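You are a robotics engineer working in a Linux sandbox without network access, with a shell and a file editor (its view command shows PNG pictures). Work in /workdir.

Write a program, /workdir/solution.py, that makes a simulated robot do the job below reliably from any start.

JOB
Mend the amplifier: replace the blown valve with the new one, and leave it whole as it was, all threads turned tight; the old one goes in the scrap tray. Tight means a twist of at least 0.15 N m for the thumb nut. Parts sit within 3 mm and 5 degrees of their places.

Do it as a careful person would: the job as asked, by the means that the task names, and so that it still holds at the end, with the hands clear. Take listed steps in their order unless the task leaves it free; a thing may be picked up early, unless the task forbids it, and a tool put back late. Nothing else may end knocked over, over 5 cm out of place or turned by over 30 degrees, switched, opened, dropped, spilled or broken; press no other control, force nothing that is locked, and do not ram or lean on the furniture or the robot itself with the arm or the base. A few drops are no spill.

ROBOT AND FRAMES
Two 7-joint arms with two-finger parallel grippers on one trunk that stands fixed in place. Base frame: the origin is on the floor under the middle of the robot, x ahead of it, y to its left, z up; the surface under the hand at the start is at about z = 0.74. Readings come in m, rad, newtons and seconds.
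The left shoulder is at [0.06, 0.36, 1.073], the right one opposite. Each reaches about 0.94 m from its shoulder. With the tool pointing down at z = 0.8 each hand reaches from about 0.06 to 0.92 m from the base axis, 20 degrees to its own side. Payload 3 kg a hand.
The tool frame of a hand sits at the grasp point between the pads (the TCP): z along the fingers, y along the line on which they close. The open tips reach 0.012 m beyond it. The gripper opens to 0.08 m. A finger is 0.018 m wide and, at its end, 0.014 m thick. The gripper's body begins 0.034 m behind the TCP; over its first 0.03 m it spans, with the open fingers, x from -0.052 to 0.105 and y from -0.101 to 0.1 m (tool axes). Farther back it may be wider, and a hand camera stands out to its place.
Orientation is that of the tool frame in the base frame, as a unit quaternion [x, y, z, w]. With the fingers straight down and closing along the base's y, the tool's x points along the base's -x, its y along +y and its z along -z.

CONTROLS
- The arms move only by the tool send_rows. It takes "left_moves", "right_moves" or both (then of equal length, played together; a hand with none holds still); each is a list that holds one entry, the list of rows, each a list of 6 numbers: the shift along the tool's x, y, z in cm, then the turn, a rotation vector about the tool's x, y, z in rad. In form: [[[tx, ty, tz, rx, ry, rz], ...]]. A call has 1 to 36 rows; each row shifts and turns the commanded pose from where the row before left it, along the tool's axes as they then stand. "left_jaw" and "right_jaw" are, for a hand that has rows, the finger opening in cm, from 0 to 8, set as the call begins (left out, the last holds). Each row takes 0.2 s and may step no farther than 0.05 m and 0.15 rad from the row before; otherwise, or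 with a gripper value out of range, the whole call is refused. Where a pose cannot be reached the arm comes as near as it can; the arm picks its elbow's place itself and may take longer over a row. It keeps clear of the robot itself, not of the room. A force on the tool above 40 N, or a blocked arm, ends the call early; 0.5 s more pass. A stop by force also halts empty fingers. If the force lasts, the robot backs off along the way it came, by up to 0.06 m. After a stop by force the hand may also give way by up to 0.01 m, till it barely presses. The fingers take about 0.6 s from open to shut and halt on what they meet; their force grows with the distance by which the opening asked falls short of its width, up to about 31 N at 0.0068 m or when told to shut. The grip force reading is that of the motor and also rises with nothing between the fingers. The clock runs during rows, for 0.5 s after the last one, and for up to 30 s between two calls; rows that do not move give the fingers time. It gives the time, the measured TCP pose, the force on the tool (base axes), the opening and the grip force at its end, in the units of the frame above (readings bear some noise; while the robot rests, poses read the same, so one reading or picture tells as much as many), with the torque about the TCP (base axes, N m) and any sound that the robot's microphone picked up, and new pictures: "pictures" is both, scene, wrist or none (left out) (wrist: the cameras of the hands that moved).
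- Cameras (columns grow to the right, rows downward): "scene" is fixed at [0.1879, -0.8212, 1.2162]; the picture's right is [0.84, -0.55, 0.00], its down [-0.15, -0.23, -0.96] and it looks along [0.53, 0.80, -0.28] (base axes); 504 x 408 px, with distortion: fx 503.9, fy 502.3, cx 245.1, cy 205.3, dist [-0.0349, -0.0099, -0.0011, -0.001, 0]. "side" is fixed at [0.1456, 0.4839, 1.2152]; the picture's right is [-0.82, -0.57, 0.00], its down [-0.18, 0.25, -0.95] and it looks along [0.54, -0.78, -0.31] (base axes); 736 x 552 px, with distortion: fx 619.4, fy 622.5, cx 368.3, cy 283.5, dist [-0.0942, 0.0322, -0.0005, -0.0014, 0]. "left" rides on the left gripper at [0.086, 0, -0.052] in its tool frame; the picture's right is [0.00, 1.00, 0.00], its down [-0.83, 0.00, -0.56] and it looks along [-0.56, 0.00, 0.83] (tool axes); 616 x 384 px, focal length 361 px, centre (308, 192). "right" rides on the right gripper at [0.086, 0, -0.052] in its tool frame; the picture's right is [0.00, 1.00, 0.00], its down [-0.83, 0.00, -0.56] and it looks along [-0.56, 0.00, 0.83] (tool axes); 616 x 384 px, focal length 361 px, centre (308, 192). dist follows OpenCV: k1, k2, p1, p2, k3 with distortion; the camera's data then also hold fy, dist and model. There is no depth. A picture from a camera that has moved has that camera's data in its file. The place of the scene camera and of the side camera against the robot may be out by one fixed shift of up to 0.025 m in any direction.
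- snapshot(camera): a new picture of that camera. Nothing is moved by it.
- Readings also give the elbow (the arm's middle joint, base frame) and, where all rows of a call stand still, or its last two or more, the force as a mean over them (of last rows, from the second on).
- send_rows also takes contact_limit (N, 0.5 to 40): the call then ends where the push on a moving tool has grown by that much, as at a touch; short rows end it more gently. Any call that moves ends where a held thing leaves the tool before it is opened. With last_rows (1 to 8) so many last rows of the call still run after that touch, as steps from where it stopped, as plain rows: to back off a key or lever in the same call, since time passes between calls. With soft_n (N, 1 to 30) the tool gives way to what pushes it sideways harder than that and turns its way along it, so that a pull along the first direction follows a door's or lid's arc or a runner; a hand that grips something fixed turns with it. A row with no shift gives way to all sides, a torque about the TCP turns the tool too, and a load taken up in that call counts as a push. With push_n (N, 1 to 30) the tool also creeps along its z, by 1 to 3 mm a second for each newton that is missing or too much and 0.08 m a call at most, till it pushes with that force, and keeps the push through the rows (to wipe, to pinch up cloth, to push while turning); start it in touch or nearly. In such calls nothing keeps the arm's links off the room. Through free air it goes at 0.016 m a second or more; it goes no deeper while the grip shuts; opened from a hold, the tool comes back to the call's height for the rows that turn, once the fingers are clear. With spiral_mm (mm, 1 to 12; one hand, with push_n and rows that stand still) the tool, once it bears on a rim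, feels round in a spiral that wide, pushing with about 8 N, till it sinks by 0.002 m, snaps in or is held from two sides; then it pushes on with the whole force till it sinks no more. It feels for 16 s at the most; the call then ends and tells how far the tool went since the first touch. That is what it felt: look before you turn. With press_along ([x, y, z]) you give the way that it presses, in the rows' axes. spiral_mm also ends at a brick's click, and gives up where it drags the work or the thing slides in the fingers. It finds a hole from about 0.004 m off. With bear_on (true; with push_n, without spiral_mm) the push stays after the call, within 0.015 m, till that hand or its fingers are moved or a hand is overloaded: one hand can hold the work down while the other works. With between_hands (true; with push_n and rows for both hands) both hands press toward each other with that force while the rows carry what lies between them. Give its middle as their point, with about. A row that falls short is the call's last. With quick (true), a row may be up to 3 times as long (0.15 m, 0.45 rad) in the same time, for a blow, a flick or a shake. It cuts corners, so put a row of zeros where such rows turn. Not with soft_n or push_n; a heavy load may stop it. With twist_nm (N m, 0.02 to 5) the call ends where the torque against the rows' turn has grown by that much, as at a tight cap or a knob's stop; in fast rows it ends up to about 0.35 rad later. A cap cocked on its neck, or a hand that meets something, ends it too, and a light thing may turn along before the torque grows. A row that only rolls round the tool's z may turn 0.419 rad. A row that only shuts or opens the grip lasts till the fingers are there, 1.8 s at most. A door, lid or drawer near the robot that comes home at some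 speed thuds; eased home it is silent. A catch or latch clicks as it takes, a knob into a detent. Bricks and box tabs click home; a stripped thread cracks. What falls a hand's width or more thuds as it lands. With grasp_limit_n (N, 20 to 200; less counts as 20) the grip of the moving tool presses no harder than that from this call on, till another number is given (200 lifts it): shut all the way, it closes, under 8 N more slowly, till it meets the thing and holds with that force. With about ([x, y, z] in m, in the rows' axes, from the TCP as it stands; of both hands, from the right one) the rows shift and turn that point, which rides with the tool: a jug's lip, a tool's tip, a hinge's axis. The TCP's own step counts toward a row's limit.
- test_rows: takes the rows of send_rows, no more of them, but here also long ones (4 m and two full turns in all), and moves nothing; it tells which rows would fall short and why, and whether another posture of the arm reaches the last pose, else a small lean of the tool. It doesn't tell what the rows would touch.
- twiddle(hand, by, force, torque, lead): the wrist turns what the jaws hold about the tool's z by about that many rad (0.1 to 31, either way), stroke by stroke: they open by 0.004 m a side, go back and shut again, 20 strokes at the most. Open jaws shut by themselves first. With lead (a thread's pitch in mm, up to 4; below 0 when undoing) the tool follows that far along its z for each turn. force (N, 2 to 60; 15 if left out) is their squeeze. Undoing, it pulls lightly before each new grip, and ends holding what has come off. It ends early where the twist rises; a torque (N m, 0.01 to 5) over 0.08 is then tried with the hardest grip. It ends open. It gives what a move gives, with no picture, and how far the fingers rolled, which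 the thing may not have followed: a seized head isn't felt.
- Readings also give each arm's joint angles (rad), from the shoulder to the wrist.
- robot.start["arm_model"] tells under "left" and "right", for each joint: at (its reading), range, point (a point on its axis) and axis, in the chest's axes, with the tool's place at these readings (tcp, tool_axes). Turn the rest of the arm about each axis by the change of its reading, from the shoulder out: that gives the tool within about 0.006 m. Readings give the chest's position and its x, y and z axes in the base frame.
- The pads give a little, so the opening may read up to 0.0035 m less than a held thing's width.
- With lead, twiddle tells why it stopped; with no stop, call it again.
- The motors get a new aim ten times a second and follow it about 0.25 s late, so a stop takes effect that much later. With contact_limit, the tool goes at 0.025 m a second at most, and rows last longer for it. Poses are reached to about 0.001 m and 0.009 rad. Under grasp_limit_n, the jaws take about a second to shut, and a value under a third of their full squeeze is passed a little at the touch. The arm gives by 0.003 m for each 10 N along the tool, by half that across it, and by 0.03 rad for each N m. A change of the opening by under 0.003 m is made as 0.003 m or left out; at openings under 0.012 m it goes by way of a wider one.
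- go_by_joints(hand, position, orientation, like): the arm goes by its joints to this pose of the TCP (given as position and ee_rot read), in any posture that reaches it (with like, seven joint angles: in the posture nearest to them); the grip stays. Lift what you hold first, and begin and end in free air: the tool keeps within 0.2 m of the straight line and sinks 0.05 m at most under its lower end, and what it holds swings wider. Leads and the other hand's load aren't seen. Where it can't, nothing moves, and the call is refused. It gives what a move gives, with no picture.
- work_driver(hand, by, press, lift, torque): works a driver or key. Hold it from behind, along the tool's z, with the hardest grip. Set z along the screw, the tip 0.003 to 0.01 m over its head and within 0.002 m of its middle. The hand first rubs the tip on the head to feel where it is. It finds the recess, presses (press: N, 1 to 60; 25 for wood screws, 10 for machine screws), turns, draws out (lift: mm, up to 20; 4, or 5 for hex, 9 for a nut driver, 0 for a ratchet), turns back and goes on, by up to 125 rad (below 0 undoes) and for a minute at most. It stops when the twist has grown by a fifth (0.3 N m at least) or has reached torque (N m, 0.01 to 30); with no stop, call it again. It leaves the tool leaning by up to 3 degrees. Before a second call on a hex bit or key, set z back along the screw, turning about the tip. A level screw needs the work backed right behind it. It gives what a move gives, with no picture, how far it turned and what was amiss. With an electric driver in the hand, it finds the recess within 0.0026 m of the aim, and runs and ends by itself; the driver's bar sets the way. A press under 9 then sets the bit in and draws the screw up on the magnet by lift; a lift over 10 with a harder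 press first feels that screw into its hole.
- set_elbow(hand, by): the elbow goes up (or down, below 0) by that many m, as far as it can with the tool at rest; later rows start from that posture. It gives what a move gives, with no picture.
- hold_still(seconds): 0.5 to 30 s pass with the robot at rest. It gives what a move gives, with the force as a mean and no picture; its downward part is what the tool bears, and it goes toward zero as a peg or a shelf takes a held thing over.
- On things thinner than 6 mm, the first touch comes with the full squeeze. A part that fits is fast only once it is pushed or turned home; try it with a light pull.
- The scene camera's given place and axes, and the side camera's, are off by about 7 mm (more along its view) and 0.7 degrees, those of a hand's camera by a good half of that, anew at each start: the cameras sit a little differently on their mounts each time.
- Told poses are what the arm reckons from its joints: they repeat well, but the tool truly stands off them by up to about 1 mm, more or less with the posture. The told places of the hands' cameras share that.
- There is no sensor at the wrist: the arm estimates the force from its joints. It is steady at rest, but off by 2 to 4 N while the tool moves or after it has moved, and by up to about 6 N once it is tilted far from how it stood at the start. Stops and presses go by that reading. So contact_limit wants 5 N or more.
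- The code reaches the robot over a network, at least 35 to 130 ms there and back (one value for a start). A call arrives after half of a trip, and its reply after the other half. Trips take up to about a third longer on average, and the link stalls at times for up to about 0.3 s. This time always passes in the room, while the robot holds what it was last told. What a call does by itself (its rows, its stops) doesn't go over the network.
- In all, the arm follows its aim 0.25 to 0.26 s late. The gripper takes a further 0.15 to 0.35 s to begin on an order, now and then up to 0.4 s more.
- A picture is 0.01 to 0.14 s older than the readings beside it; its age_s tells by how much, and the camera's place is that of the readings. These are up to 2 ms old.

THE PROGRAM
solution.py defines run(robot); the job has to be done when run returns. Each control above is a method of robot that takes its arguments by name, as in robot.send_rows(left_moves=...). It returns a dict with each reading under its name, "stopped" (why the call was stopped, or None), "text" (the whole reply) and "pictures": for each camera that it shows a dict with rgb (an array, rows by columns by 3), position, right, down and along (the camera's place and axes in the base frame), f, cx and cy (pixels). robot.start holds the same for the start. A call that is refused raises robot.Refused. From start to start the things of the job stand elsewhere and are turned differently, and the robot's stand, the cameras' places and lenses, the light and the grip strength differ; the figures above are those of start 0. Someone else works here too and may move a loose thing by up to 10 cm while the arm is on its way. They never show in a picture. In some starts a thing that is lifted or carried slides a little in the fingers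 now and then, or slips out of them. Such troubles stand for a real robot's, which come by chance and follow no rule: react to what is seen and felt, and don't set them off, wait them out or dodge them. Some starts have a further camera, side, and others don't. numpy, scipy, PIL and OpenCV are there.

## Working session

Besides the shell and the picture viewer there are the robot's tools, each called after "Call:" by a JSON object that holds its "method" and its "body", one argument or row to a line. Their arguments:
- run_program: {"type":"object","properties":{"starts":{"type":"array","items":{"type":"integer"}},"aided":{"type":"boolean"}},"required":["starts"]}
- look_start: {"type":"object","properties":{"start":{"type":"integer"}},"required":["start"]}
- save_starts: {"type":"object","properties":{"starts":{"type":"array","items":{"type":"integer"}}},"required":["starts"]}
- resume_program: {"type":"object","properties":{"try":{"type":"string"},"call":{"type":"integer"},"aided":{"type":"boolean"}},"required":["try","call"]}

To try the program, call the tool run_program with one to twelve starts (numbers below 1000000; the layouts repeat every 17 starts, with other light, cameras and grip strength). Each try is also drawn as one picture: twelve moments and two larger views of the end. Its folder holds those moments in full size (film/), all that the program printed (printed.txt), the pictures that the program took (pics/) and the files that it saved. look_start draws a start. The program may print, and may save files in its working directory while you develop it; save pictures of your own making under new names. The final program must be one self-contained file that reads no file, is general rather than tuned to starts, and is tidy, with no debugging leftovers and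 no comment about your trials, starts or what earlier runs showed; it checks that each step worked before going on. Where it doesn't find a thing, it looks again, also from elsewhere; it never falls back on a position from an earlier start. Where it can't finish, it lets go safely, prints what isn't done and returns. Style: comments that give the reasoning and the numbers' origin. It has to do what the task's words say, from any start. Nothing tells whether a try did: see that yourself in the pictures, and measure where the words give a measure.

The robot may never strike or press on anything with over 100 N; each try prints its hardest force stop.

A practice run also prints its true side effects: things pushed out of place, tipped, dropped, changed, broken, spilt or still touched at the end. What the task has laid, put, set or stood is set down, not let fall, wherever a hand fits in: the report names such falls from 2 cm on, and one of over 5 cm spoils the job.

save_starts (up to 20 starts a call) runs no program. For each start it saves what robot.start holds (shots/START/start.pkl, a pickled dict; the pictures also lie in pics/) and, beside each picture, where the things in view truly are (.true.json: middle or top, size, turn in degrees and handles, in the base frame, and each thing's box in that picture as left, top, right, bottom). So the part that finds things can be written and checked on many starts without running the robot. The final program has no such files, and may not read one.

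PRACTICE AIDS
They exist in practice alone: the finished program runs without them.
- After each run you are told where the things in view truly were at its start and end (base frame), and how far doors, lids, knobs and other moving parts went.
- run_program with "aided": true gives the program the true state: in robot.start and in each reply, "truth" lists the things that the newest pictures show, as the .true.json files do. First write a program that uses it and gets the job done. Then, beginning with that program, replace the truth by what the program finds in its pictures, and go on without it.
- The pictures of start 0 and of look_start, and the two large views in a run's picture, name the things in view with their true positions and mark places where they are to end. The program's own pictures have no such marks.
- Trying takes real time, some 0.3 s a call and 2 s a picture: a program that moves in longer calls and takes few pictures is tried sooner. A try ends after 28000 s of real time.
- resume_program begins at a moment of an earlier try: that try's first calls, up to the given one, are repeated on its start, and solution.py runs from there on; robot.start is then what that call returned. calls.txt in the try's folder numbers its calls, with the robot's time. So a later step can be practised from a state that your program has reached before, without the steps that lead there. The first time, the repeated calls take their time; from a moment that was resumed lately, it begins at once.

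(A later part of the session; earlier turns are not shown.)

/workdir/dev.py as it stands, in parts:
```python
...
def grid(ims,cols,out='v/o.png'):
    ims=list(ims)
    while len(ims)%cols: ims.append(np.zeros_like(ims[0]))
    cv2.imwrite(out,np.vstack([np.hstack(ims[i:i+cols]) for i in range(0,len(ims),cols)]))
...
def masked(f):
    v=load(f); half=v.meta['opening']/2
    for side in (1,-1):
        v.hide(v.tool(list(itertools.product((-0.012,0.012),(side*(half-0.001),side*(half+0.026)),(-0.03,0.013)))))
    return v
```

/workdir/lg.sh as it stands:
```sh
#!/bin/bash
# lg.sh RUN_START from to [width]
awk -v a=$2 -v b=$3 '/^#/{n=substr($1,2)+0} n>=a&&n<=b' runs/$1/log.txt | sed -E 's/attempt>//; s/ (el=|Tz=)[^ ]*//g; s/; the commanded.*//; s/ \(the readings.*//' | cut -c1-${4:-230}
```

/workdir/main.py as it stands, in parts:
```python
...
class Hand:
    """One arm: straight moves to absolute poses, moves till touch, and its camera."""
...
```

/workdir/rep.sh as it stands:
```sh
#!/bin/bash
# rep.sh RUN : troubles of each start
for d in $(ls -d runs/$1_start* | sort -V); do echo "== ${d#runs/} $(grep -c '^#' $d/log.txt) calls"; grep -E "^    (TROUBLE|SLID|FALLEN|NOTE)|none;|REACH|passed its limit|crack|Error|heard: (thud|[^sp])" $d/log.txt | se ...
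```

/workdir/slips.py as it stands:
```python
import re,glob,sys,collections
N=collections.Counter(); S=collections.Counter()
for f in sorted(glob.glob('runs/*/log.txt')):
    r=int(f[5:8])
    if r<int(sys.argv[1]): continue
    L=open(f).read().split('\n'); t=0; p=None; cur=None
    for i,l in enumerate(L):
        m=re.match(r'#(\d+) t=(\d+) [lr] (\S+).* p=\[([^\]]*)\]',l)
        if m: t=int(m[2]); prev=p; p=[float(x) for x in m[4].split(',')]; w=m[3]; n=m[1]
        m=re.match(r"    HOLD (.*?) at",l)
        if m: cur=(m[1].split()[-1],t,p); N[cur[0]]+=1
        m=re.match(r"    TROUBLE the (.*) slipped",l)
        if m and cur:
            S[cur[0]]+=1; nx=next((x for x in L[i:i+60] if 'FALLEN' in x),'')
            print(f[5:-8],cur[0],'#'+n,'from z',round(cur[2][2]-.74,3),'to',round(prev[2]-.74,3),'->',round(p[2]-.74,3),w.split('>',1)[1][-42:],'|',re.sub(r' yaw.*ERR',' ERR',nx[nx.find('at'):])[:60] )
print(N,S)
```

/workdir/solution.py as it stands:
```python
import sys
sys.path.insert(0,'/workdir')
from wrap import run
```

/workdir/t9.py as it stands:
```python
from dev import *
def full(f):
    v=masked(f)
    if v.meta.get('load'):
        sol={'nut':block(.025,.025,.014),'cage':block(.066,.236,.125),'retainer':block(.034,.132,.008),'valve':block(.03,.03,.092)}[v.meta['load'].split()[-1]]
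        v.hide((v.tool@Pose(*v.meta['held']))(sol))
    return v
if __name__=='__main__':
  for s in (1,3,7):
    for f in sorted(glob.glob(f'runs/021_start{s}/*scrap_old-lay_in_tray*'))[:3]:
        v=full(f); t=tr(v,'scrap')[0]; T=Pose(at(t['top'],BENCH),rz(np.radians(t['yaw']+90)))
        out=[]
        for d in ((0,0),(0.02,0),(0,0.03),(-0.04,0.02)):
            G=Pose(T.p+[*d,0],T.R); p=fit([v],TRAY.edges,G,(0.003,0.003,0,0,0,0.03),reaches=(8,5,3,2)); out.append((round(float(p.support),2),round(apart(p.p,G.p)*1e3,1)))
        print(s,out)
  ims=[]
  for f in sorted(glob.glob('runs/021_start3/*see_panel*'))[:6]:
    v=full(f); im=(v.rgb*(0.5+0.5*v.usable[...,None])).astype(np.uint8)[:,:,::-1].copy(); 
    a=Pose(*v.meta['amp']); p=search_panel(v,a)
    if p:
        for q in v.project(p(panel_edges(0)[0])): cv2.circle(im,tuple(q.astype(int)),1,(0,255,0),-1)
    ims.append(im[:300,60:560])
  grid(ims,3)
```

```bash
cd /workdir && ./rep.sh 022 260 22
```

```text
== 022_start1 735 calls
    SLID right cage nut #175 pt>put_aside>set_down>carry>travel>lower z=0.784 d=[0.8, 1.8, 2.1] tilt 1->1 o=0.0235
    SLID retainer #377 t>put_aside>take>take_off_seat>lift>move z=0.918 d=[-0.0, -1.1, 25.5] tilt -0->-0 o=0.034
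    SLID retainer #378 mpt>put_aside>set_down>carry>travel>move z=0.925 d=[0.6, 0.2, 7.1] tilt -0->-0 o=0.0
    TROUBLE the retainer slipped out of the fingers
    FALLEN retainer at [0.6565, 0.0046, 0.884] yaw 0.1 tilt 0.0 ERR [0.5, -0.4, 0.0] yaw 0.1 truetilt 0
    NOTE cover 0.29 [([0.505, 0.092, 0.76], 92), ([0.511, 0.093, 0.757], 0)]
#700 t=974 r attempt>do_up>start_thread>bring_over_seat>carry>travel>move  p=[0.4876, -0.1604, 0.9738] F=[0.7, -0.4, 0.1] o=0.0 heard: thud | stopped in row 5 (right hand): the held thing left the tool
    SLID right cage nut #700 thread>bring_over_seat>carry>travel>move z=0.974 d=[-235.6, 16.3, 72.2] tilt -0->-0 o=0.0
    TROUBLE the right cage nut slipped out of the fingers
#701 t=975 r attempt>back_off>grip jaw=4.0 p=[0.4876, -0.1609, 0.9741] F=[0.7, 0.0, -1.1] o=0.04 heard: thud, thud
    FALLEN right cage nut at [0.5455, -0.0968, 0.751] yaw 100.7 tilt 0.0 ERR [-110.5, -101.8, -144.0] yaw 37.7 truetilt 0
    SIGHT right cage nut none; truth [([0.656, 0.005, 0.895], 0), ([0.469, 0.302, 0.747], 0), ([0.206, 0.845, 0.013], 90)]
    SIGHT right cage nut none; truth [([0.656, 0.005, 0.895], 0), ([0.469, 0.302, 0.747], 0), ([0.206, 0.845, 0.013], 90)]
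    SIGHT right cage nut none; truth [([0.656, 0.005, 0.895], 0), ([0.469, 0.302, 0.747], 0), ([0.206, 0.845, 0.013], 90)]
    SIGHT right cage nut none; truth [([0.656, 0.005, 0.895], 0), ([0.469, 0.302, 0.747], 0), ([0.206, 0.845, 0.013], 90)]
    SIGHT right cage nut none; truth [([0.656, 0.005, 0.895], 0), ([0.469, 0.302, 0.747], 0), ([0.206, 0.845, 0.013], 90)]
    SIGHT right cage nut none; truth [([0.656, 0.005, 0.895], 0), ([0.469, 0.302, 0.747], 0), ([0.206, 0.845, 0.013], 90)]
    SIGHT right cage nut none; truth [([0.656, 0.005, 0.895], 0), ([0.469, 0.302, 0.747], 0), ([0.206, 0.845, 0.013], 90)]
    SIGHT right cage nut none; truth [([0.656, 0.005, 0.895], 0), ([0.469, 0.302, 0.747], 0), ([0.206, 0.845, 0.013], 90)]
    SIGHT right cage nut none; truth [([0.656, 0.005, 0.895], 0), ([0.469, 0.302, 0.747], 0), ([0.206, 0.845, 0.013], 90)]
    SIGHT right cage nut none; truth [([0.656, 0.005, 0.895], 0), ([0.469, 0.302, 0.747], 0), ([0.206, 0.845, 0.013], 90)]
    TROUBLE could not pick up the right cage nut
== 022_start3 593 calls
    TROUBLE there is no room for the cage
    SLID retainer #333 mpt>put_aside>set_down>carry>travel>move z=0.972 d=[-0.5, -0.2, 2.6] tilt -0->-0 o=0.0331
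    NOTE cover 0.28 [([0.618, -0.215, 0.76], 92), ([0.621, -0.216, 0.757], 0)]
#479 REACH attempt>do_up>take>fetch>locate>views>watch>travel>move>in_reach right hand would fall short: row 15, 16, 17 (row 15: joint 3 at its end (1 is at the shoulder); short by 0.028 m and 0.087 rad; no clear posture reaches the last pose from here)
#480 REACH attempt>do_up>take>fetch>locate>views>watch>travel>move>in_reach right hand would fall short: row 12, 13, 14, 15, 16, 17 (row 12: the arm is stretched; short by 0.028 m and 0.087 rad; no clear posture reaches the last pose from here)
#481 REACH attempt>do_up>take>fetch>locate>views>watch>travel>move>in_reach right hand would fall short: row 16, 17, 18 (row 16: joint 7 at its end (1 is at the shoulder); short by 0.031 m and 0.105 rad; no clear posture reaches the last pose from here)
#482 REACH attempt>do_up>take>fetch>locate>views>watch>travel>move>in_reach right hand would fall short: row 12, 13, 14, 15, 16, 17, 18 (row 12: the arm is stretched; short by 0.028 m and 0.087 rad; no clear posture reaches the last pose from here)
    TROUBLE the right hand did not get to [0.476 0.387 0.976]: out of reach
#487 REACH attempt>do_up>take>fetch>locate>views>watch>travel>move>in_reach right hand would fall short: row 1, 2, 3, 4 (row 1: joint 3 at its end (1 is at the shoulder); short by 0.038 m and 0.087 rad; no clear posture reaches the last pose from here)
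#488 REACH attempt>do_up>take>fetch>locate>views>watch>travel>move>in_reach right hand would fall short: row 1, 2, 3, 4 (row 1: joint 3 at its end (1 is at the shoulder); short by 0.038 m and 0.087 rad; no clear posture reaches the last pose from here)
#489 REACH attempt>do_up>take>fetch>locate>views>watch>travel>move>in_reach right hand would fall short: row 15, 16, 17, 18 (row 15: the arm is stretched; short by 0.039 m and 0.122 rad; no clear posture reaches the last pose from here)
#490 REACH attempt>do_up>take>fetch>locate>views>watch>travel>move>in_reach right hand would fall short: row 1, 2, 3, 4, 5, 6, 7, 8, 9, 10, 11, 12, 13, 14, 15, 16, 17, 18 (row 1: joint 3 at its end (1 is at the shoulder); short by 0.037 m and 0.105 rad; no cle
    TROUBLE the right hand did not get to [0.479 0.426 1.034]: out of reach
#498 REACH attempt>do_up>take>fetch>travel>move>in_reach right hand would fall short: row 5, 6 (row 5: joint 7 at its end (1 is at the shoulder); short by 0.013 m and 0.035 rad; another posture of the arm reaches the last pose)
#499 REACH attempt>do_up>take>fetch>travel>move>in_reach right hand would fall short: row 6 (row 6: joint 7 at its end (1 is at the shoulder); short by 0.0 m and 0.105 rad; another posture of the arm reaches the last pose)
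#500 REACH attempt>do_up>take>fetch>travel>move>in_reach right hand would fall short: row 16 (row 16: joint 3, 7 at its end (1 is at the shoulder); short by 0.034 m and 0.105 rad; another posture of the arm reaches the last pose)
#501 REACH attempt>do_up>take>fetch>travel>move>in_reach right hand would fall short: row 16 (row 16: joint 3, 7 at its end (1 is at the shoulder); short by 0.002 m and 0.14 rad; another posture of the arm reaches the last pose)
    TROUBLE the right hand did not get to [0.47  0.29  0.972]: out of reach
#508 REACH attempt>do_up>take>fetch>locate>views>watch>travel>move>in_reach right hand would fall short: row 1, 2, 3 (row 1: joint 7 at its end (1 is at the shoulder); short by 0.031 m and 0.052 rad; no clear posture reaches the last pose from here)
#509 REACH attempt>do_up>take>fetch>locate>views>watch>travel>move>in_reach right hand would fall short: row 1, 2, 3 (row 1: joint 7 at its end (1 is at the shoulder); short by 0.031 m and 0.052 rad; no clear posture reaches the last pose from here)
#510 REACH attempt>do_up>take>fetch>locate>views>watch>travel>move>in_reach right hand would fall short: row 1, 2, 3 (row 1: joint 7 at its end (1 is at the shoulder); short by 0.031 m and 0.052 rad; no clear posture reaches the last pose from here)
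#511 REACH attempt>do_up>take>fetch>locate>views>watch>travel>move>in_reach right hand would fall short: row 17, 18 (row 17: the arm is stretched; short by 0.026 m and 0.087 rad; no clear posture reaches the last pose from here)
== 022_start4 747 calls
    SLID right cage nut #120 mpt>put_aside>set_down>carry>travel>move z=0.974 d=[1.0, -0.8, 2.5] tilt 0->-0 o=0.0235
    SLID left cage nut #202 pt>put_aside>set_down>carry>travel>lower z=0.783 d=[1.9, -1.4, -0.7] tilt -0->-0 o=0.0235
    SLID retainer #329 t>put_aside>take>take_off_seat>lift>move z=0.918 d=[-0.2, 1.1, 25.0] tilt -0->-0 o=0.0262
    TROUBLE the retainer slipped out of the fingers
    FALLEN retainer at [0.7067, -0.1938, 0.884] yaw 0.4 tilt 0.0 ERR [0.7, 1.2, 0.0] yaw 0.4 truetilt 0
    SLID retainer #358 mpt>put_aside>set_down>carry>travel>move z=0.973 d=[0.1, 0.6, 2.3] tilt -0->-0 o=0.0333
    NOTE cover 0.31 [([0.561, -0.05, 0.76], 92), ([0.57, -0.048, 0.757], 0)]
    SIGHT new valve none; truth [([0.706, -0.15, 0.837], 0), ([0.589, -0.272, 0.794], 0)]
    TROUBLE the mark of the new valve is not to be seen
    SIGHT new valve none; truth [([0.706, -0.15, 0.837], 0), ([0.589, -0.272, 0.794], 0)]
    SLID retainer's nut #661 attempt>do_up>start_thread>lower z=0.908 d=[-7.4, -1.1, 0.4] tilt -0->8 o=0.0235
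    TROUBLE the retainer's nut is not between the fingers
    SIGHT retainer's nut none; truth []
    SIGHT retainer's nut none; truth []
    SIGHT retainer's nut none; truth []
    SIGHT retainer's nut none; truth []
    SIGHT retainer's nut none; truth []
    SIGHT retainer's nut none; truth []
    SIGHT retainer's nut none; truth []
    SIGHT retainer's nut none; truth []
    TROUBLE could not pick up the retainer's nut
    SIGHT retainer's nut none; truth []
== 022_start7 736 calls
#66 REACH attempt>prepare>calibrate>sight>travel>move>in_reach left hand would fall short: row 4 (row 4: the arm is stretched; short by 0.009 m and 0.035 rad; no clear posture reaches the last pose from here; it does with the tool turned by [-0.367, -0.384, 0.
#67 REACH attempt>prepare>calibrate>sight>travel>move>in_reach left hand would fall short: row 2, 3, 4 (row 2: the arm is stretched; short by 0.009 m and 0.035 rad; no clear posture reaches the last pose from here; it does with the tool turned by [-0.367, -0.3
#68 REACH attempt>prepare>calibrate>sight>travel>move>in_reach left hand would fall short: row 13, 14, 15, 16 (row 13: joint 7 at its end (1 is at the shoulder); short by 0.0 m and 0.14 rad; no clear posture reaches the last pose from here; it does with the to
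#69 REACH attempt>prepare>calibrate>sight>travel>move>in_reach left hand would fall short: row 2, 3, 4, 5, 6, 7, 8, 9, 10, 11, 12, 13, 14, 15, 16 (row 2: the arm is stretched; short by 0.009 m and 0.035 rad; no clear posture reaches the last pose from here; it
    TROUBLE the left hand did not get to [ 0.613 -0.189  1.093]: out of reach
    NOTE cover 0.27 [([0.511, 0.004, 0.76], 92), ([0.516, 0.008, 0.757], 0)]
== 022_start13 534 calls
    NOTE cover 0.29 [([0.556, 0.005, 0.76], 92), ([0.557, 0.006, 0.757], 0)]
    SIGHT new valve none; truth [([0.706, 0.1, 0.837], 0), ([0.659, -0.148, 0.794], 0)]
#475 REACH attempt>fit_spare>plug_in>bring_over_seat>carry>travel>move>in_reach right hand would fall short: row 4 (row 4: joint 1 at its end (1 is at the shoulder); short by 0.034 m and 0.035 rad; another posture of the arm reaches the last pose)
#476 REACH attempt>fit_spare>plug_in>bring_over_seat>carry>travel>move>in_reach right hand would fall short: row 4 (row 4: joint 1 at its end (1 is at the shoulder); short by 0.034 m and 0.035 rad; another posture of the arm reaches the last pose)
#477 REACH attempt>fit_spare>plug_in>bring_over_seat>carry>travel>move>in_reach right hand would fall short: row 4 (row 4: joint 1 at its end (1 is at the shoulder); short by 0.034 m and 0.035 rad; another posture of the arm reaches the last pose)
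#478 REACH attempt>fit_spare>plug_in>bring_over_seat>carry>travel>move>in_reach right hand would fall short: row 11, 12, 13, 14, 15, 16, 17, 18, 19 (row 11: joint 7 at its end (1 is at the shoulder); short by 0.0 m and 0.314 rad; another posture of the arm rea
#479 REACH attempt>fit_spare>plug_in>bring_over_seat>carry>travel>move>in_reach right hand would fall short: row 4, 5, 6, 7, 8, 9, 10, 11, 12, 13, 14, 15, 16, 17, 18, 19 (row 4: joint 1 at its end (1 is at the shoulder); short by 0.034 m and 0.105 rad; another
    TROUBLE the right hand did not get to [0.705 0.01  1.035]: out of reach
#492 REACH attempt>follow_amp>see_panel>views>watch>travel>move>in_reach right hand would fall short: row 4 (row 4: joint 1 at its end (1 is at the shoulder); short by 0.01 m and 0.035 rad; another posture of the arm reaches the last pose)
#493 REACH attempt>follow_amp>see_panel>views>watch>travel>move>in_reach right hand would fall short: row 3, 4 (row 3: joint 1 at its end (1 is at the shoulder); short by 0.01 m and 0.035 rad; another posture of the arm reaches the last pose)
#494 REACH attempt>follow_amp>see_panel>views>watch>travel>move>in_reach right hand would fall short: row 13, 14, 15, 16, 17 (row 13: joint 2, 7 at its end (1 is at the shoulder); short by 0.0 m and 0.14 rad; another posture of the arm reaches the last pose)
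#495 REACH attempt>follow_amp>see_panel>views>watch>travel>move>in_reach right hand would fall short: row 3, 4, 5, 6, 7, 8, 9, 10, 11, 12, 13, 14, 15, 16, 17 (row 3: joint 1 at its end (1 is at the shoulder); short by 0.01 m and 0.035 rad; another posture of t
    TROUBLE the right hand did not get to [0.498 0.107 1.035]: out of reach
#500 REACH attempt>fit_spare>plug_in>bring_over_seat>carry>travel>move>in_reach right hand would fall short: row 4, 5, 6 (row 4: joint 1 at its end (1 is at the shoulder); short by 0.044 m and 0.14 rad; another posture of the arm reaches the last pose)
#501 REACH attempt>fit_spare>plug_in>bring_over_seat>carry>travel>move>in_reach right hand would fall short: row 3, 4, 5, 6 (row 3: joint 1 at its end (1 is at the shoulder); short by 0.032 m and 0.105 rad; another posture of the arm reaches the last pose)
#502 REACH attempt>fit_spare>plug_in>bring_over_seat>carry>travel>move>in_reach right hand would fall short: row 14, 15, 16, 17, 18, 19, 20, 21, 22 (row 14: joint 1, 7 at its end (1 is at the shoulder); short by 0.001 m and 0.122 rad; another posture of the ar
#503 REACH attempt>fit_spare>plug_in>bring_over_seat>carry>travel>move>in_reach right hand would fall short: row 3, 4, 5, 6, 7, 8, 9, 10, 11, 12, 13, 14, 15, 16, 17, 18, 19, 20, 21, 22 (row 3: joint 1 at its end (1 is at the shoulder); short by 0.032 m and 0.1
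    TROUBLE the right hand did not get to [0.705 0.01  1.035]: out of reach
#516 REACH attempt>follow_amp>see_panel>views>watch>travel>move>in_reach right hand would fall short: row 4 (row 4: joint 1 at its end (1 is at the shoulder); short by 0.01 m and 0.035 rad; another posture of the arm reaches the last pose)
#517 REACH attempt>follow_amp>see_panel>views>watch>travel>move>in_reach right hand would fall short: row 3, 4 (row 3: joint 1 at its end (1 is at the shoulder); short by 0.01 m and 0.035 rad; another posture of the arm reaches the last pose)
#518 REACH attempt>follow_amp>see_panel>views>watch>travel>move>in_reach right hand would fall short: row 13, 14, 15, 16, 17 (row 13: joint 2, 7 at its end (1 is at the shoulder); short by 0.0 m and 0.14 rad; another posture of the arm reaches the last pose)
#519 REACH attempt>follow_amp>see_panel>views>watch>travel>move>in_reach right hand would fall short: row 3, 4, 5, 6, 7, 8, 9, 10, 11, 12, 13, 14, 15, 16, 17 (row 3: joint 1 at its end (1 is at the shoulder); short by 0.01 m and 0.035 rad; another posture of t
== 022_start14 496 calls
    SLID blown valve #417 y_in_tray>locate>views>watch>travel>move z=1.034 d=[0.2, 0.4, 2.3] tilt -0->0 o=0.0274
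    SIGHT scrap tray none; truth [([0.507, 0.02, 0.757], 0)]
    TROUBLE the tray has been moved
    SLID blown valve #435 w_amp>see_panel>views>watch>travel>lower z=0.968 d=[-0.3, -0.3, 3.5] tilt 0->1 o=0.027
    SIGHT scrap tray none; truth [([0.507, 0.02, 0.757], 0)]
    TROUBLE the tray has been moved
    SIGHT scrap tray none; truth [([0.507, 0.02, 0.757], 0)]
    TROUBLE the tray has been moved
    SIGHT scrap tray none; truth [([0.507, 0.02, 0.757], 0)]
    TROUBLE the tray has been moved
    SLID blown valve #535 ow_amp>see_panel>views>watch>travel>move z=1.035 d=[-0.1, -0.2, 2.2] tilt 1->-0 o=0.027
    SIGHT scrap tray none; truth [([0.507, 0.02, 0.757], 0)]
    TROUBLE the tray has been moved
    SIGHT scrap tray none; truth [([0.507, 0.02, 0.757], 0)]
    TROUBLE the tray has been moved
    SIGHT scrap tray none; truth [([0.507, 0.02, 0.757], 0)]
    TROUBLE the tray has been moved
```

```bash
cd /workdir && grep -H PANEL runs/022_*/log.txt | sed 's/runs.022_//; s/.log.txt//' ; grep -H -B1 -A0 "NUT" runs/022_start7/log.txt | sed -E 's/^runs[^ ]*txt.//; s/attempt>//; s/ (el=|F=\[[^]]*\]|q7=)[^ ]*//g' | cut -c1-260 | tail -60
```

```text
start1:    PANEL ([3.5, 0.4, 0.0], 0.41, 0.65, 0.83)
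start1:    PANEL ([2.7, 0.3, 0.0], -0.07, 0.89, 0.81)
start1:    PANEL ([6.1, -0.0, 0.0], -0.15, 0.87, 0.82)
start1:    PANEL ([2.6, 0.5, 0.0], -0.17, 0.87, 0.93)
start1:    PANEL ([2.4, 0.5, 0.0], -0.16, 0.86, 0.92)
start1:    PANEL ([2.8, 0.6, 0.0], -0.16, 0.94, 0.92)
start1:    PANEL ([2.3, 0.6, 0.0], -0.2, 0.9, 0.93)
start13:    PANEL ([2.8, 0.1, 0.0], 0.03, 0.82, 0.91)
start13:    PANEL ([2.9, -0.1, 0.0], 0.05, 0.84, 0.9)
start13:    PANEL ([2.9, 0.3, 0.0], -0.02, 0.85, 0.92)
start13:    PANEL None
start13:    PANEL None
start13:    PANEL None
start13:    PANEL None
start13:    PANEL None
start14:    PANEL ([2.3, 0.0, 0.0], -0.12, 0.91, 0.85)
start14:    PANEL ([2.4, -0.0, 0.0], 0.07, 0.88, 0.89)
start14:    PANEL ([2.5, 0.1, 0.0], -0.09, 0.89, 0.85)
start14:    PANEL ([2.5, 0.2, 0.0], 0.08, 0.7, 0.64)
start14:    PANEL ([2.7, 0.2, 0.0], 0.04, 0.69, 0.65)
start14:    PANEL ([2.1, 0.1, 0.0], -0.05, 0.71, 0.63)
start14:    PANEL ([2.4, 0.1, 0.0], 0.11, 0.69, 0.64)
start14:    PANEL ([2.6, -0.0, 0.0], 0.02, 0.7, 0.64)
start3:    PANEL None
start3:    PANEL ([5.6, -0.3, 0.0], 0.14, 0.84, 0.89)
start4:    PANEL ([2.4, 0.3, 0.0], -0.03, 0.95, 0.84)
start4:    PANEL ([2.4, 0.1, 0.0], 0.05, 0.94, 0.84)
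start4:    PANEL ([2.6, 0.2, 0.0], -0.11, 0.94, 0.85)
start4:    PANEL ([2.7, 0.4, 0.0], -0.1, 0.91, 0.89)
start4:    PANEL ([2.8, -0.3, 0.0], -0.01, 0.94, 0.9)
start4:    PANEL ([2.9, -0.2, 0.0], -0.05, 0.91, 0.9)
start4:    PANEL ([3.0, 0.3, 0.0], 0.08, 0.91, 0.89)
start4:    PANEL ([3.2, 0.4, 0.0], 0.12, 0.89, 0.89)
start7:    PANEL ([3.2, -0.0, 0.0], -0.04, 0.85, 0.91)
start7:    PANEL ([2.9, -0.2, 0.0], 0.05, 0.82, 0.91)
start7:    PANEL ([2.8, 0.0, 0.0], 0.08, 0.87, 0.91)
--
#714 t=1065 r do_up>stroke  p=[0.6555, -0.2468, 0.9317] yaw=-1.434 Tz=-0.06 o=0.0238 g=28.8 
    NUT [0.656, -0.246, 0.924] 145.0 0
--
#719 t=1076 r do_up>stroke  p=[0.6556, -0.2468, 0.9307] yaw=-1.425 Tz=0.02 o=0.0238 g=29.2 
    NUT [0.656, -0.246, 0.923] -125.0 0
--
#724 t=1086 r do_up>stroke  p=[0.6557, -0.2468, 0.9303] yaw=-1.429 Tz=0.05 o=0.0238 g=29.0 
    NUT [0.656, -0.246, 0.922] -35.0 0
--
#729 t=1096 r do_up>stroke  p=[0.6559, -0.2481, 0.9294] yaw=-1.422 Tz=0.03 o=0.0242 g=29.5 
    NUT [0.656, -0.246, 0.922] 90.0 0
--
#734 t=1106 r do_up>stroke  p=[0.6557, -0.2486, 0.9296] yaw=-1.415 Tz=0.3 o=0.0238 g=29.5 
    NUT [0.656, -0.246, 0.922] 89.0 0
--
#739 t=1115 r do_up>stroke  p=[0.6557, -0.2485, 0.929] yaw=-1.418 Tz=0.21 o=0.0242 g=29.1 
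    NUT [0.655, -0.246, 0.922] 88.0 0
--
#743 t=1128 r do_up by=2 force=15 torque=0.2 lead=1.0 p=[0.6548, -0.246, 0.9289] yaw=-0.816 Tz=-0.16 o=0.0378 g=0.1 fingers rolled: 2.007 | strokes: 2
    NUT [0.655, -0.246, 0.922] 88.0 0
--
#748 t=1138 r do_up>stroke  p=[0.6555, -0.2483, 0.9287] yaw=-1.392 Tz=0.08 o=0.0238 g=28.8 
    NUT [0.655, -0.246, 0.922] 86.0 0
--
#752 t=1153 r do_up by=2 force=15 torque=0.2 lead=1.0 p=[0.6553, -0.2468, 0.9291] yaw=1.158 Tz=0.16 o=0.0382 g=0.0 fingers rolled: 0.017 | strokes: 2 | stopped: the twist at the wrist rose to the torque asked for
    NUT [0.655, -0.246, 0.922] 86.0 0
--
#788 t=1206 r do_up>start_thread>stroke  p=[0.6549, -0.0442, 0.9342] yaw=-0.954 Tz=0.09 o=0.0242 g=29.3 
    NUT [0.655, -0.044, 0.927] 130.0 0
--
#796 t=1219 r do_up>stroke  p=[0.6548, -0.0441, 0.9341] yaw=-1.107 Tz=-0.05 o=0.0238 g=29.1 
    NUT [0.655, -0.044, 0.926] -139.0 0
--
#801 t=1229 r do_up>stroke  p=[0.6544, -0.0437, 0.9336] yaw=-1.120 Tz=-0.01 o=0.0238 g=29.5 
    NUT [0.655, -0.044, 0.925] -49.0 0
--
#806 t=1239 r do_up>stroke  p=[0.6548, -0.044, 0.9324] yaw=-1.122 Tz=0.0 o=0.0238 g=28.8 
    NUT [0.655, -0.044, 0.925] 41.0 0
--
#811 t=1249 r do_up>stroke  p=[0.6547, -0.0442, 0.9319] yaw=-1.122 Tz=0.05 o=0.0238 g=28.5 
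    NUT [0.655, -0.044, 0.924] 131.0 0
--
#816 t=1259 r do_up>stroke  p=[0.6545, -0.0438, 0.9314] yaw=-1.127 Tz=0.0 o=0.0238 g=29.1 
    NUT [0.655, -0.044, 0.923] -139.0 0
--
#821 t=1269 r do_up>stroke  p=[0.6548, -0.0441, 0.9301] yaw=-1.120 Tz=-0.05 o=0.0238 g=28.9 
    NUT [0.655, -0.044, 0.922] -48.0 0
--
#826 t=1279 r do_up>stroke  p=[0.655, -0.0446, 0.9295] yaw=-1.117 Tz=0.01 o=0.0238 g=28.7 
    NUT [0.655, -0.044, 0.922] 42.0 0
--
#831 t=1289 r do_up>stroke  p=[0.656, -0.0469, 0.9289] yaw=-1.114 Tz=0.14 o=0.0242 g=28.9 
    NUT [0.655, -0.044, 0.922] 18.0 0
--
#836 t=1299 r do_up>stroke  p=[0.6558, -0.0465, 0.9288] yaw=-1.110 Tz=0.35 o=0.0242 g=28.5 
    NUT [0.655, -0.044, 0.922] 16.0 0
--
#840 t=1315 r do_up by=2 force=15 torque=0.2 lead=1.0 p=[0.6547, -0.0461, 0.9296] yaw=1.460 Tz=-0.09 o=0.0382 g=0.1 fingers rolled: 0.035 | strokes: 2 | stopped: the twist at the wrist rose to the torque asked for
    NUT [0.655, -0.044, 0.922] 16.0 0
```

```bash
cd /workdir && ./lg.sh 022_start4 636 672 250; python slips.py 15 | tail -30
```

```text
#637 t=876 r do_up>take>fetch>travel>move jaw=4.4 p=[0.5316, -0.3376, 0.9713] yaw=1.562 q7=-1.62 F=[1.0, -0.5, 0.3] o=0.0435 g=0.0 
#638 t=884 r do_up>take>fetch>travel>lower contact_limit=10 p=[0.5322, -0.3368, 0.793] yaw=1.571 q7=-1.04 F=[-0.1, 2.0, -1.0] o=0.0435 g=0.0 
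#639 t=885 r do_up>take>fetch>travel>move jaw=4.4 p=[0.532, -0.3368, 0.793] yaw=1.571 q7=-1.04 F=[-0.1, 2.0, -1.0] o=0.0435 g=0.0 
#640 t=885 PIC p084_right_take-fetch.pkl
    SIGHT retainer's nut at [0.5305, -0.3379, 0.747] yaw -0.0 tilt 0.0 ERR [1.5, 1.1, 0.0] yaw -136.0 truetilt 0
#641 t=886 r do_up>take>fetch>close_on>move jaw=4.4 p=[0.5313, -0.3376, 0.7929] yaw=1.571 q7=-1.04 F=[0.4, 2.3, -0.1] o=0.0435 g=0.0 
#642 t=887 r do_up>take>fetch>close_on>move  p=[0.5298, -0.3379, 0.7938] yaw=1.571 q7=-1.06 F=[-0.3, 0.4, -0.4] o=0.0435 g=0.0 
#643 t=888 r do_up>take>fetch>close_on>move  p=[0.5305, -0.3386, 0.7939] yaw=1.571 q7=-1.05 F=[0.7, 0.8, 0.6] o=0.0435 g=0.0 
#644 t=889 r do_up>take>fetch>close_on>move  p=[0.5307, -0.3377, 0.794] yaw=1.571 q7=-1.05 F=[-0.3, 1.3, -0.7] o=0.0435 g=0.1 
#645 t=891 r do_up>take>fetch>close_on>lower contact_limit=8 p=[0.5308, -0.3377, 0.7531] yaw=1.571 q7=-0.95 F=[1.0, 0.6, 0.1] o=0.0435 g=0.1 
#646 t=893 r do_up>take>fetch>close_on>grip jaw=0 p=[0.5309, -0.3376, 0.7532] yaw=1.571 q7=-0.95 F=[1.1, 0.6, 0.1] o=0.0238 g=36.3 
#647 t=893 PIC p085_right_fetch-lift.pkl
    HOLD retainer's nut at [0.5315, -0.3369, 0.747] yaw 0.0 tilt 0.0 ERR [0.5, 2.1, -0.0] yaw -135.0 truetilt 0 sup0 0.68
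#648 t=895 r do_up>take>fetch>lift  p=[0.5303, -0.3374, 0.7676] yaw=1.571 q7=-0.99 F=[-0.3, -1.0, -1.0] o=0.0238 g=36.4 
#649 t=896 r do_up>take>fetch>lift>move  p=[0.5304, -0.3375, 0.778] yaw=1.574 q7=-1.01 F=[-0.2, -0.3, -1.0] o=0.0238 g=36.6 
#651 t=898 r do_up>start_thread>bring_over_seat>carry>travel>move  p=[0.5307, -0.3369, 0.9742] yaw=1.574 q7=-1.65 F=[-1.0, -0.4, -2.3] o=0.0238 g=35.9 
#653 t=900 r do_up>start_thread>bring_over_seat>carry>travel>move  p=[0.7066, -0.1938, 0.9734] yaw=1.247 q7=-0.71 F=[0.6, 0.9, -0.1] o=0.0238 g=36.0 
#654 t=902 r do_up>start_thread>bring_over_seat>carry>travel>lower contact_limit=10 p=[0.7055, -0.1938, 0.9255] yaw=1.250 q7=-0.68 F=[0.0, 2.1, 0.8] o=0.0238 g=35.7 
#655 t=903 r do_up>start_thread>bring_over_seat>carry>travel>move  p=[0.7057, -0.194, 0.9259] yaw=1.250 q7=-0.68 F=[0.1, 2.0, 0.9] o=0.0238 g=36.2 
#656 t=903 PIC p086_right_bring_over_seat-check_hold.pkl
    CHECK retainer's nut at [0.7063, -0.1935, 0.9199] yaw -18.4 tilt 0.3 ERR [1.3, 2.5, -0.1] yaw -135.4 truetilt 0 sup0 0.68 slid [-0.0, 0.2, -0.2] [0.1, 0.1, -0.0]
#657 t=904 r do_up>start_thread>bring_over_seat>move  p=[0.7057, -0.1934, 0.9148] yaw=1.250 q7=-0.69 F=[-0.9, 0.1, -0.6] o=0.0238 g=35.7 
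#658 t=905 r do_up>start_thread>bring_over_seat>move  p=[0.7068, -0.1944, 0.9147] yaw=1.257 q7=-0.69 F=[-0.9, 2.2, 0.3] o=0.0238 g=35.9 
#659 t=906 r do_up>start_thread>bring_over_seat>move  p=[0.706, -0.1946, 0.9156] yaw=1.250 q7=-0.68 F=[-1.4, 0.5, -0.6] o=0.0238 g=36.4 
#660 t=907 r do_up>start_thread>bring_over_seat>move  p=[0.7061, -0.1946, 0.9155] yaw=1.250 q7=-0.69 F=[-1.1, 2.0, -0.1] o=0.0238 g=35.6 
#661 t=910 r do_up>start_thread>lower contact_limit=6 p=[0.7054, -0.1943, 0.908] yaw=1.250 q7=-0.68 F=[1.7, 0.1, -0.3] o=0.0235 g=36.1 stopped in row 12 (right hand): touch
    SLID retainer's nut #661 do_up>start_thread>lower z=0.908 d=[-7.4, -1.1, 0.4] tilt -0->8 o=0.0235
#662 t=911 r do_up>start_thread>regrip>grip jaw=3.7 p=[0.7054, -0.1943, 0.9079] yaw=1.250 q7=-0.68 F=[1.8, 0.1, -0.7] o=0.0367 g=0.1 
#663 t=912 r do_up>start_thread>regrip  p=[0.7062, -0.1935, 0.9081] yaw=1.250 q7=-0.68 F=[2.4, 0.5, -0.8] o=0.0367 g=0.2 
#664 t=914 r do_up>start_thread>regrip  p=[0.7065, -0.1941, 0.9082] yaw=-2.572 q7=-2.97 F=[-0.4, 0.4, 0.1] o=0.0367 g=0.0 
#665 t=915 r do_up>start_thread>regrip>grip jaw=0 p=[0.7065, -0.1939, 0.9081] yaw=-2.576 q7=-2.97 F=[0.1, 0.1, 0.0] o=0.0 g=28.3 
    TROUBLE the retainer's nut is not between the fingers
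#666 t=916 r back_off>grip jaw=4.0 p=[0.7065, -0.1939, 0.9081] yaw=-2.576 q7=-2.97 F=[0.1, 0.0, -0.1] o=0.0401 g=0.0 
#667 t=918 r back_off  p=[0.7063, -0.1938, 0.9575] yaw=-2.576 q7=-2.99 F=[0.3, -0.3, 0.7] o=0.0401 g=0.0 
#668 t=919 r follow_amp>see_panel>views>watch>travel>move  p=[0.7066, -0.1936, 0.9718] yaw=-2.576 q7=-3.00 F=[0.3, 0.2, 0.1] o=0.0401 g=0.0 
#670 t=923 r follow_amp>see_panel>views>watch>travel>move jaw=8.0 p=[0.4995, -0.244, 0.972] yaw=0.299 q7=-0.17 F=[2.4, 0.5, 0.2] o=0.0799 g=0.0 
#671 t=923 r follow_amp>see_panel>views>watch>travel>move jaw=8.0 p=[0.4995, -0.2439, 0.9689] yaw=0.299 q7=-0.17 F=[0.1, -0.5, 0.2] o=0.0799 g=0.2 
#672 t=923 PIC p087_right_views-watch.pkl
015_start10 nut #160 from z 0.201 to 0.201 -> 0.221 move | 
016_start0 nut #114 from z 0.199 to 0.234 -> 0.234 carry>set_down>travel>move | at [0.6066, -0.1028, 0.7524] ERR [-0.4, 1.2, 1.4] yaw -19.6 
016_start10 retainer #498 from z 0.013 to 0.033 -> 0.143 ry>lay_on_seat>bring_over_seat>travel>move | at [0.4219, 0.3339, 0.7424] ERR [0.9, -0.1, -1.6] yaw -0.5 t
019_start10 nut #163 from z 0.201 to 0.234 -> 0.234 carry>set_down>travel>move | at [0.5036, 0.3507, 0.747] ERR [0.6, 0.7, 0.0] yaw 92.9 true
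019_start2 nut #326 from z 0.173 to 0.194 -> 0.234 carry>set_down>travel>move | at [0.7063, 0.0549, 0.9013] ERR [0.3, -0.1, 0.3] yaw 97.0 tr
020_start0 nut #625 from z 0.014 to 0.035 -> 0.115 carry>screw_on>bring_over_seat>travel>move | at [0.4158, 0.2703, 0.747] ERR [-0.2, 0.3, 0.0] yaw 159.0 tr
021_start1 cage #266 from z 0.19 to 0.205 -> 0.247 put_aside>take>take_off_seat>lift>move | at [0.6576, 0.005, 0.8645] ERR [0.6, 0.0, 0.5] yaw -0.0 true
022_start1 retainer #378 from z 0.152 to 0.178 -> 0.185 put_aside>set_down>carry>travel>move | at [0.6565, 0.0046, 0.884] ERR [0.5, -0.4, 0.0] yaw 0.1 true
022_start1 nut #700 from z 0.014 to 0.235 -> 0.234 t_thread>bring_over_seat>carry>travel>move | at [0.5455, -0.0968, 0.751] ERR [-110.5, -101.8, -144.0] yaw
022_start4 retainer #329 from z 0.152 to 0.167 -> 0.178 put_aside>take>take_off_seat>lift>move | at [0.7067, -0.1938, 0.884] ERR [0.7, 1.2, 0.0] yaw 0.4 true
Counter({'nut': 90, 'retainer': 32, 'cage': 29, 'valve': 28}) Counter({'nut': 6, 'retainer': 3, 'cage': 1})
```

```bash
cd /workdir && cat reach.py | head -70; grep -E "^    (HOLD|CHECK).*nut" runs/02[012]_*/log.txt | sed -E 's/runs.0//; s/.log.txt://; s/ at \[[^]]*\]//; s/ yaw [-0-9.]*//g' | awk '{$1=$1};1' | cut -c1-150 | awk 'NR%4==0' | head -50
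```

```text
import json,glob,numpy as np
for s in range(17):
    T={}
    for f in glob.glob(f'shots/{s}/**/*.true.json',recursive=True)+glob.glob(f'shots/{s}/*.true.json'):
        j=json.load(open(f)); j=j if isinstance(j,list) else j.get('things',j)
        for t in j:
            n=t['name']
            if n=='valve' and t['centre'][2]<0.8: n='spare'
            T.setdefault(n,t)
    g=lambda *n:next((T[k] for k in n if k in T),{'centre':[np.nan]*3,'yaw':0})
    C,H,Tr=g('valve cage'),g('valve holder','spare'),g('scrap tray')
    c=np.array(C['centre'][:2]); h=np.array(H['centre'][:2]); tr=np.array(Tr['centre'][:2])
    d=lambda p,sg:np.hypot(p[0]-0.06,p[1]-0.36*sg)
    out=f"{s:2d} c={c} hold={np.round(h-c,3)} y{H['yaw']:.0f} tray={np.round(tr-c,3)} y{Tr['yaw']:.0f} ".ljust(80)
    for sg in (1,-1):
        out+=' | '+' '.join(f'{d(p,sg):.2f}' for p in (c+[0,.101],c,c-[0,.045],c-[0,.101],h,tr))
    print(out)
print(sorted(T))
20_start0 CHECK left cage nut tilt 0.6 ERR [-0.7, 0.9, 0.2] truetilt 0 sup0 0.83 slid [-0.0, 0.4, -0.3] [0.2, 0.4, -0.0]
20_start0 CHECK retainer's nut tilt 0.2 ERR [-0.4, 2.2, 0.3] truetilt 0 sup0 0.92 slid [0.4, 0.4, -0.3] [-0.0, 0.1, -0.0]
20_start0 CHECK right cage nut tilt 0.2 ERR [0.3, 2.4, -0.1] truetilt 0 sup0 0.93 slid [0.7, 0.6, 0.2] [-0.0, 0.3, -0.0]
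20_start0 CHECK left cage nut tilt 0.5 ERR [-0.5, 2.0, -0.1] truetilt 1 sup0 1.00 slid [0.5, 0.7, -0.1] [0.1, 0.3, -0.0]
20_start10 CHECK left cage nut tilt 1.0 ERR [-0.8, 2.1, 2.3] truetilt 0 sup0 0.91 slid [2.3, -0.5, 1.2] [-0.1, 0.8, 0.0]
20_start2 CHECK right cage nut tilt 0.2 ERR [1.5, 0.0, -0.4] truetilt 0 sup0 0.89 slid [0.1, 0.5, 0.3] [0.0, -0.0, -0.0]
20_start2 CHECK retainer's nut tilt 0.4 ERR [0.3, -1.1, -0.3] truetilt 0 sup0 0.97 slid [0.5, 0.7, 0.2] [0.0, -0.2, -0.0]
20_start2 HOLD right cage nut tilt 0.0 ERR [1.5, 0.3, 0.0] truetilt 0 sup0 0.80 slid [0.0, -0.0, -0.0] [0.0, 0.0, 0.0]
20_start2 CHECK left cage nut tilt 0.6 ERR [-0.3, 1.1, 0.6] truetilt 1 sup0 0.80 slid [1.5, -0.2, 2.7] [0.5, -0.6, -0.0]
20_start4 HOLD left cage nut tilt 0.0 ERR [0.1, 1.4, 0.9] truetilt 0 sup0 0.68 slid [0.0, 0.0, 0.0] [0.0, 0.0, 0.0]
20_start6 HOLD right cage nut tilt 0.0 ERR [0.6, 0.1, 1.2] truetilt 0 sup0 0.56 slid [0.0, 0.0, -0.0] [0.0, 0.0, 0.0]
20_start6 HOLD retainer's nut tilt 0.0 ERR [-0.0, 0.7, 0.8] truetilt 0 sup0 0.56 slid [-0.0, -0.0, 0.0] [0.0, 0.0, 0.0]
20_start6 CHECK retainer's nut tilt 0.3 ERR [0.6, -0.8, -0.2] truetilt 1 sup0 0.64 slid [1.0, 0.3, -0.3] [-0.0, 0.3, -0.0]
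20_start6 HOLD left cage nut tilt 0.0 ERR [0.6, -1.4, 0.0] truetilt 0 sup0 0.52 slid [0.0, -0.0, -0.0] [0.0, 0.0, 0.0]
21_start1 CHECK right cage nut tilt 4.9 ERR [0.9, 0.7, -8.5] truetilt 0 sup0 0.30 slid [0.1, -1.0, 8.8] [-0.2, -4.9, -0.0]
21_start1 CHECK retainer's nut tilt 0.5 ERR [0.1, -1.4, -0.1] truetilt 0 sup0 0.93 slid [0.0, 0.2, 0.3] [0.0, -0.5, -0.0]
21_start3 CHECK left cage nut tilt 0.6 ERR [-0.8, 0.2, -0.8] truetilt 1 sup0 0.71 slid [0.0, 0.3, 0.6] [-0.1, -0.4, 0.0]
21_start7 CHECK right cage nut tilt 0.3 ERR [-0.8, -0.1, 0.8] truetilt 0 sup0 0.82 slid [0.0, 0.2, 0.3] [-0.2, 0.4, 0.0]
21_start7 CHECK retainer's nut tilt 0.3 ERR [1.8, -0.1, -0.7] truetilt 1 sup0 0.82 slid [0.0, -1.0, 1.1] [0.2, -0.3, 0.0]
22_start1 CHECK left cage nut tilt 0.5 ERR [1.2, -0.7, -0.2] truetilt 1 sup0 0.93 slid [0.0, 0.2, 0.5] [-0.0, 0.1, -0.0]
22_start1 CHECK retainer's nut tilt 0.3 ERR [0.1, -1.2, -0.5] truetilt 0 sup0 0.90 slid [0.0, 0.1, -0.1] [-0.1, -0.3, 0.0]
22_start13 HOLD left cage nut tilt 0.0 ERR [-0.5, -0.4, 0.9] truetilt 0 sup0 0.92
22_start14 HOLD right cage nut tilt 0.0 ERR [0.5, 0.1, 0.5] truetilt 0 sup0 0.77
22_start14 HOLD retainer's nut tilt 0.0 ERR [0.8, 0.3, 1.4] truetilt 0 sup0 0.95
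22_start3 HOLD left cage nut tilt 0.0 ERR [-0.7, -0.9, 1.1] truetilt 0 sup0 0.66
22_start4 HOLD right cage nut tilt 0.0 ERR [0.9, 0.5, 0.1] truetilt 0 sup0 0.73
22_start4 HOLD retainer's nut tilt 0.0 ERR [0.9, 1.5, 0.9] truetilt 0 sup0 0.62
22_start7 HOLD right cage nut tilt 0.0 ERR [-1.6, -2.0, 0.0] truetilt 0 sup0 0.77
22_start7 HOLD retainer's nut tilt 0.0 ERR [-1.9, -2.3, -0.4] truetilt 0 sup0 0.74
22_start7 HOLD right cage nut tilt 0.0 ERR [-0.1, 0.4, -0.0] truetilt 0 sup0 0.86
```

```bash
cd /workdir && cat exp2.py; cat runs/023_start1/log.txt | head -30; grep CAL runs/022_start4/log.txt; sed -n 655,663p runs/022_start4/calls.txt | cut -c1-200; python -c "
from t9 import *
ims=[]
for f in sorted(glob.glob('runs/022_start4/p08[4-6]*')):
    v=full(f) if 'check' not in f else masked(f)
    ims.append((255*(v.rgb/255)**0.8).astype(np.uint8)[:,:,::-1][:,108:508])
grid(ims,3)
"
```

```text
import numpy as np, math, main
from main import *
def run(robot):
    rd=dict(robot.start); h=Hand(robot,rd,'right'); log=open('log.txt','w',buffering=1)
    def show(r,tag):
        T=[(t['centre'],t['tilt'],t['yaw']) for t in r.get('truth') or [] if t['name']=='thumb nut' and abs(t['centre'][0]-0.656)>0.003 and abs(t['centre'][1]-0.302)>0.003]
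        print(tag,r.get('t'),T,r.get('right_opening'),r.get('right_finger_force'),r.get('stopped'),[l for l in r['text'].split('\n') if 'heard' in l],file=log)
    show(robot.start,'start')
    for i in range(5):
        show(robot.send_rows(right_moves=[[[0,0,0,0,0,-0.4]]]),'roll')
        for k in range(3): show(robot.snapshot(camera='right'),'snap')
    for k in range(6): show(robot.snapshot(camera='right'),'snap')
start 972.1 [([0.487, -0.161, 0.968], 0, 45.0)] 0.0238 34.9 None []
roll 972.9 [([0.487, -0.161, 0.967], 0, 68.0)] 0.0238 35.2 None []
snap None [([0.487, -0.162, 0.967], 0, 68.0)] None None None []
snap None [([0.487, -0.162, 0.967], 0, 68.0)] None None None []
snap None [([0.487, -0.162, 0.967], 0, 68.0)] None None None []
roll 974.1 [([0.488, -0.159, 0.747], 4, 95.0)] 0.0 27.2 stopped in row 1 (right hand): the held thing left the tool; the commanded pose is now the measured one ['heard: thud']
snap None [([0.487, -0.158, 0.748], 9, 95.0)] None None None []
snap None [([0.488, -0.159, 0.747], 0, 95.0)] None None None []
snap None [([0.488, -0.159, 0.747], 0, 95.0)] None None None []
roll 975.2 [([0.488, -0.159, 0.747], 0, 95.0)] 0.0 27.8 None []
snap None [([0.488, -0.159, 0.747], 0, 95.0)] None None None []
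snap None [([0.488, -0.159, 0.747], 0, 95.0)] None None None []
snap None [([0.488, -0.159, 0.747], 0, 95.0)] None None None []
roll 976.2 [([0.488, -0.159, 0.747], 0, 95.0)] 0.0 27.1 None []
snap None [([0.488, -0.159, 0.747], 0, 95.0)] None None None []
snap None [([0.488, -0.159, 0.747], 0, 95.0)] None None None []
snap None [([0.488, -0.159, 0.747], 0, 95.0)] None None None []
roll 977.1 [([0.488, -0.159, 0.747], 0, 95.0)] 0.0 27.7 None []
snap None [([0.488, -0.159, 0.747], 0, 95.0)] None None None []
snap None [([0.488, -0.159, 0.747], 0, 95.0)] None None None []
snap None [([0.488, -0.159, 0.747], 0, 95.0)] None None None []
snap None [([0.488, -0.159, 0.747], 0, 95.0)] None None None []
snap None [([0.488, -0.159, 0.747], 0, 95.0)] None None None []
snap None [([0.488, -0.159, 0.747], 0, 95.0)] None None None []
snap None [([0.488, -0.159, 0.747], 0, 95.0)] None None None []
snap None [([0.488, -0.159, 0.747], 0, 95.0)] None None None []
snap None [([0.488, -0.159, 0.747], 0, 95.0)] None None None []
    CAL right [-2.1, 1.6, 10.4, -5.3, 3.9, 1.4] [0.7066, -0.1938, 0.74] 0.1 [[0.706, -0.195, 0.864]]
655 903.2 s send_rows
656 903.4 s snapshot
657 904.4 s send_rows
658 905.2 s send_rows
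659 906.0 s send_rows
660 906.9 s send_rows
661 910.0 s send_rows
662 911.0 s send_rows
663 911.8 s send_rows
```

View /workdir/v/o.png

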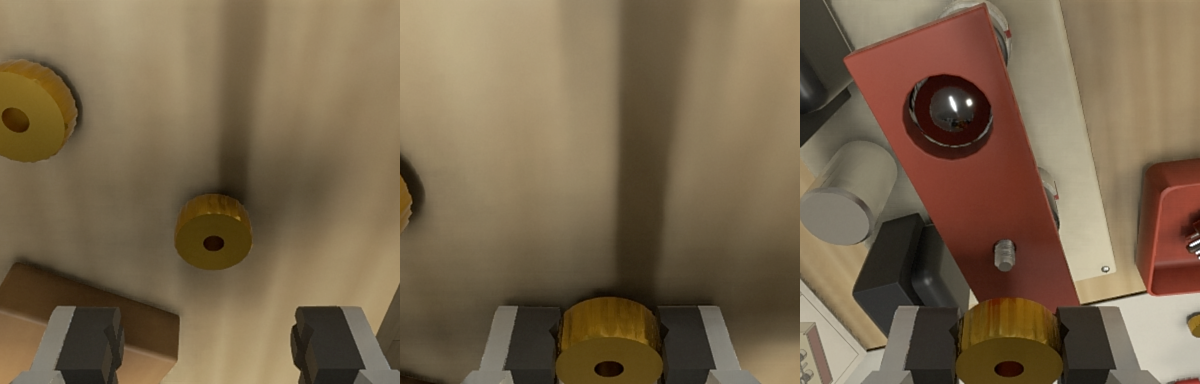

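```bash
cd /workdir && cat > exp3.py <<'E'
import numpy as np, math, main, cv2
from main import *
def run(robot):
    rd=dict(robot.start); h=Hand(robot,rd,'right'); log=open('log.txt','w',buffering=1)
    def show(r,tag):
        T=[(t['centre'],t['tilt'],t['yaw']) for t in r.get('truth') or [] if t['name']=='thumb nut' and t['centre'][2]>0.77]
        print(tag,r.get('t'),r.get('right_position'),r.get('right_ft_force'),T,r.get('right_opening'),r.get('right_finger_force'),r.get('stopped'),[l for l in r['text'].split('\n') if 'heard' in l],file=log)
    show(robot.start,'start')
    for i in range(10):
        show(robot.send_rows(right_moves=[[[0,0,0.1,0,0,0]]]),'down')
        r=robot.snapshot(camera='right'); cv2.imwrite(f'd{i}.png',r['pictures']['right']['rgb'][:,:,::-1])
E
printf "import sys\nsys.path.insert(0,'/workdir')\nfrom exp3 import run\n" > solution.py
```

```text
(no output)
```

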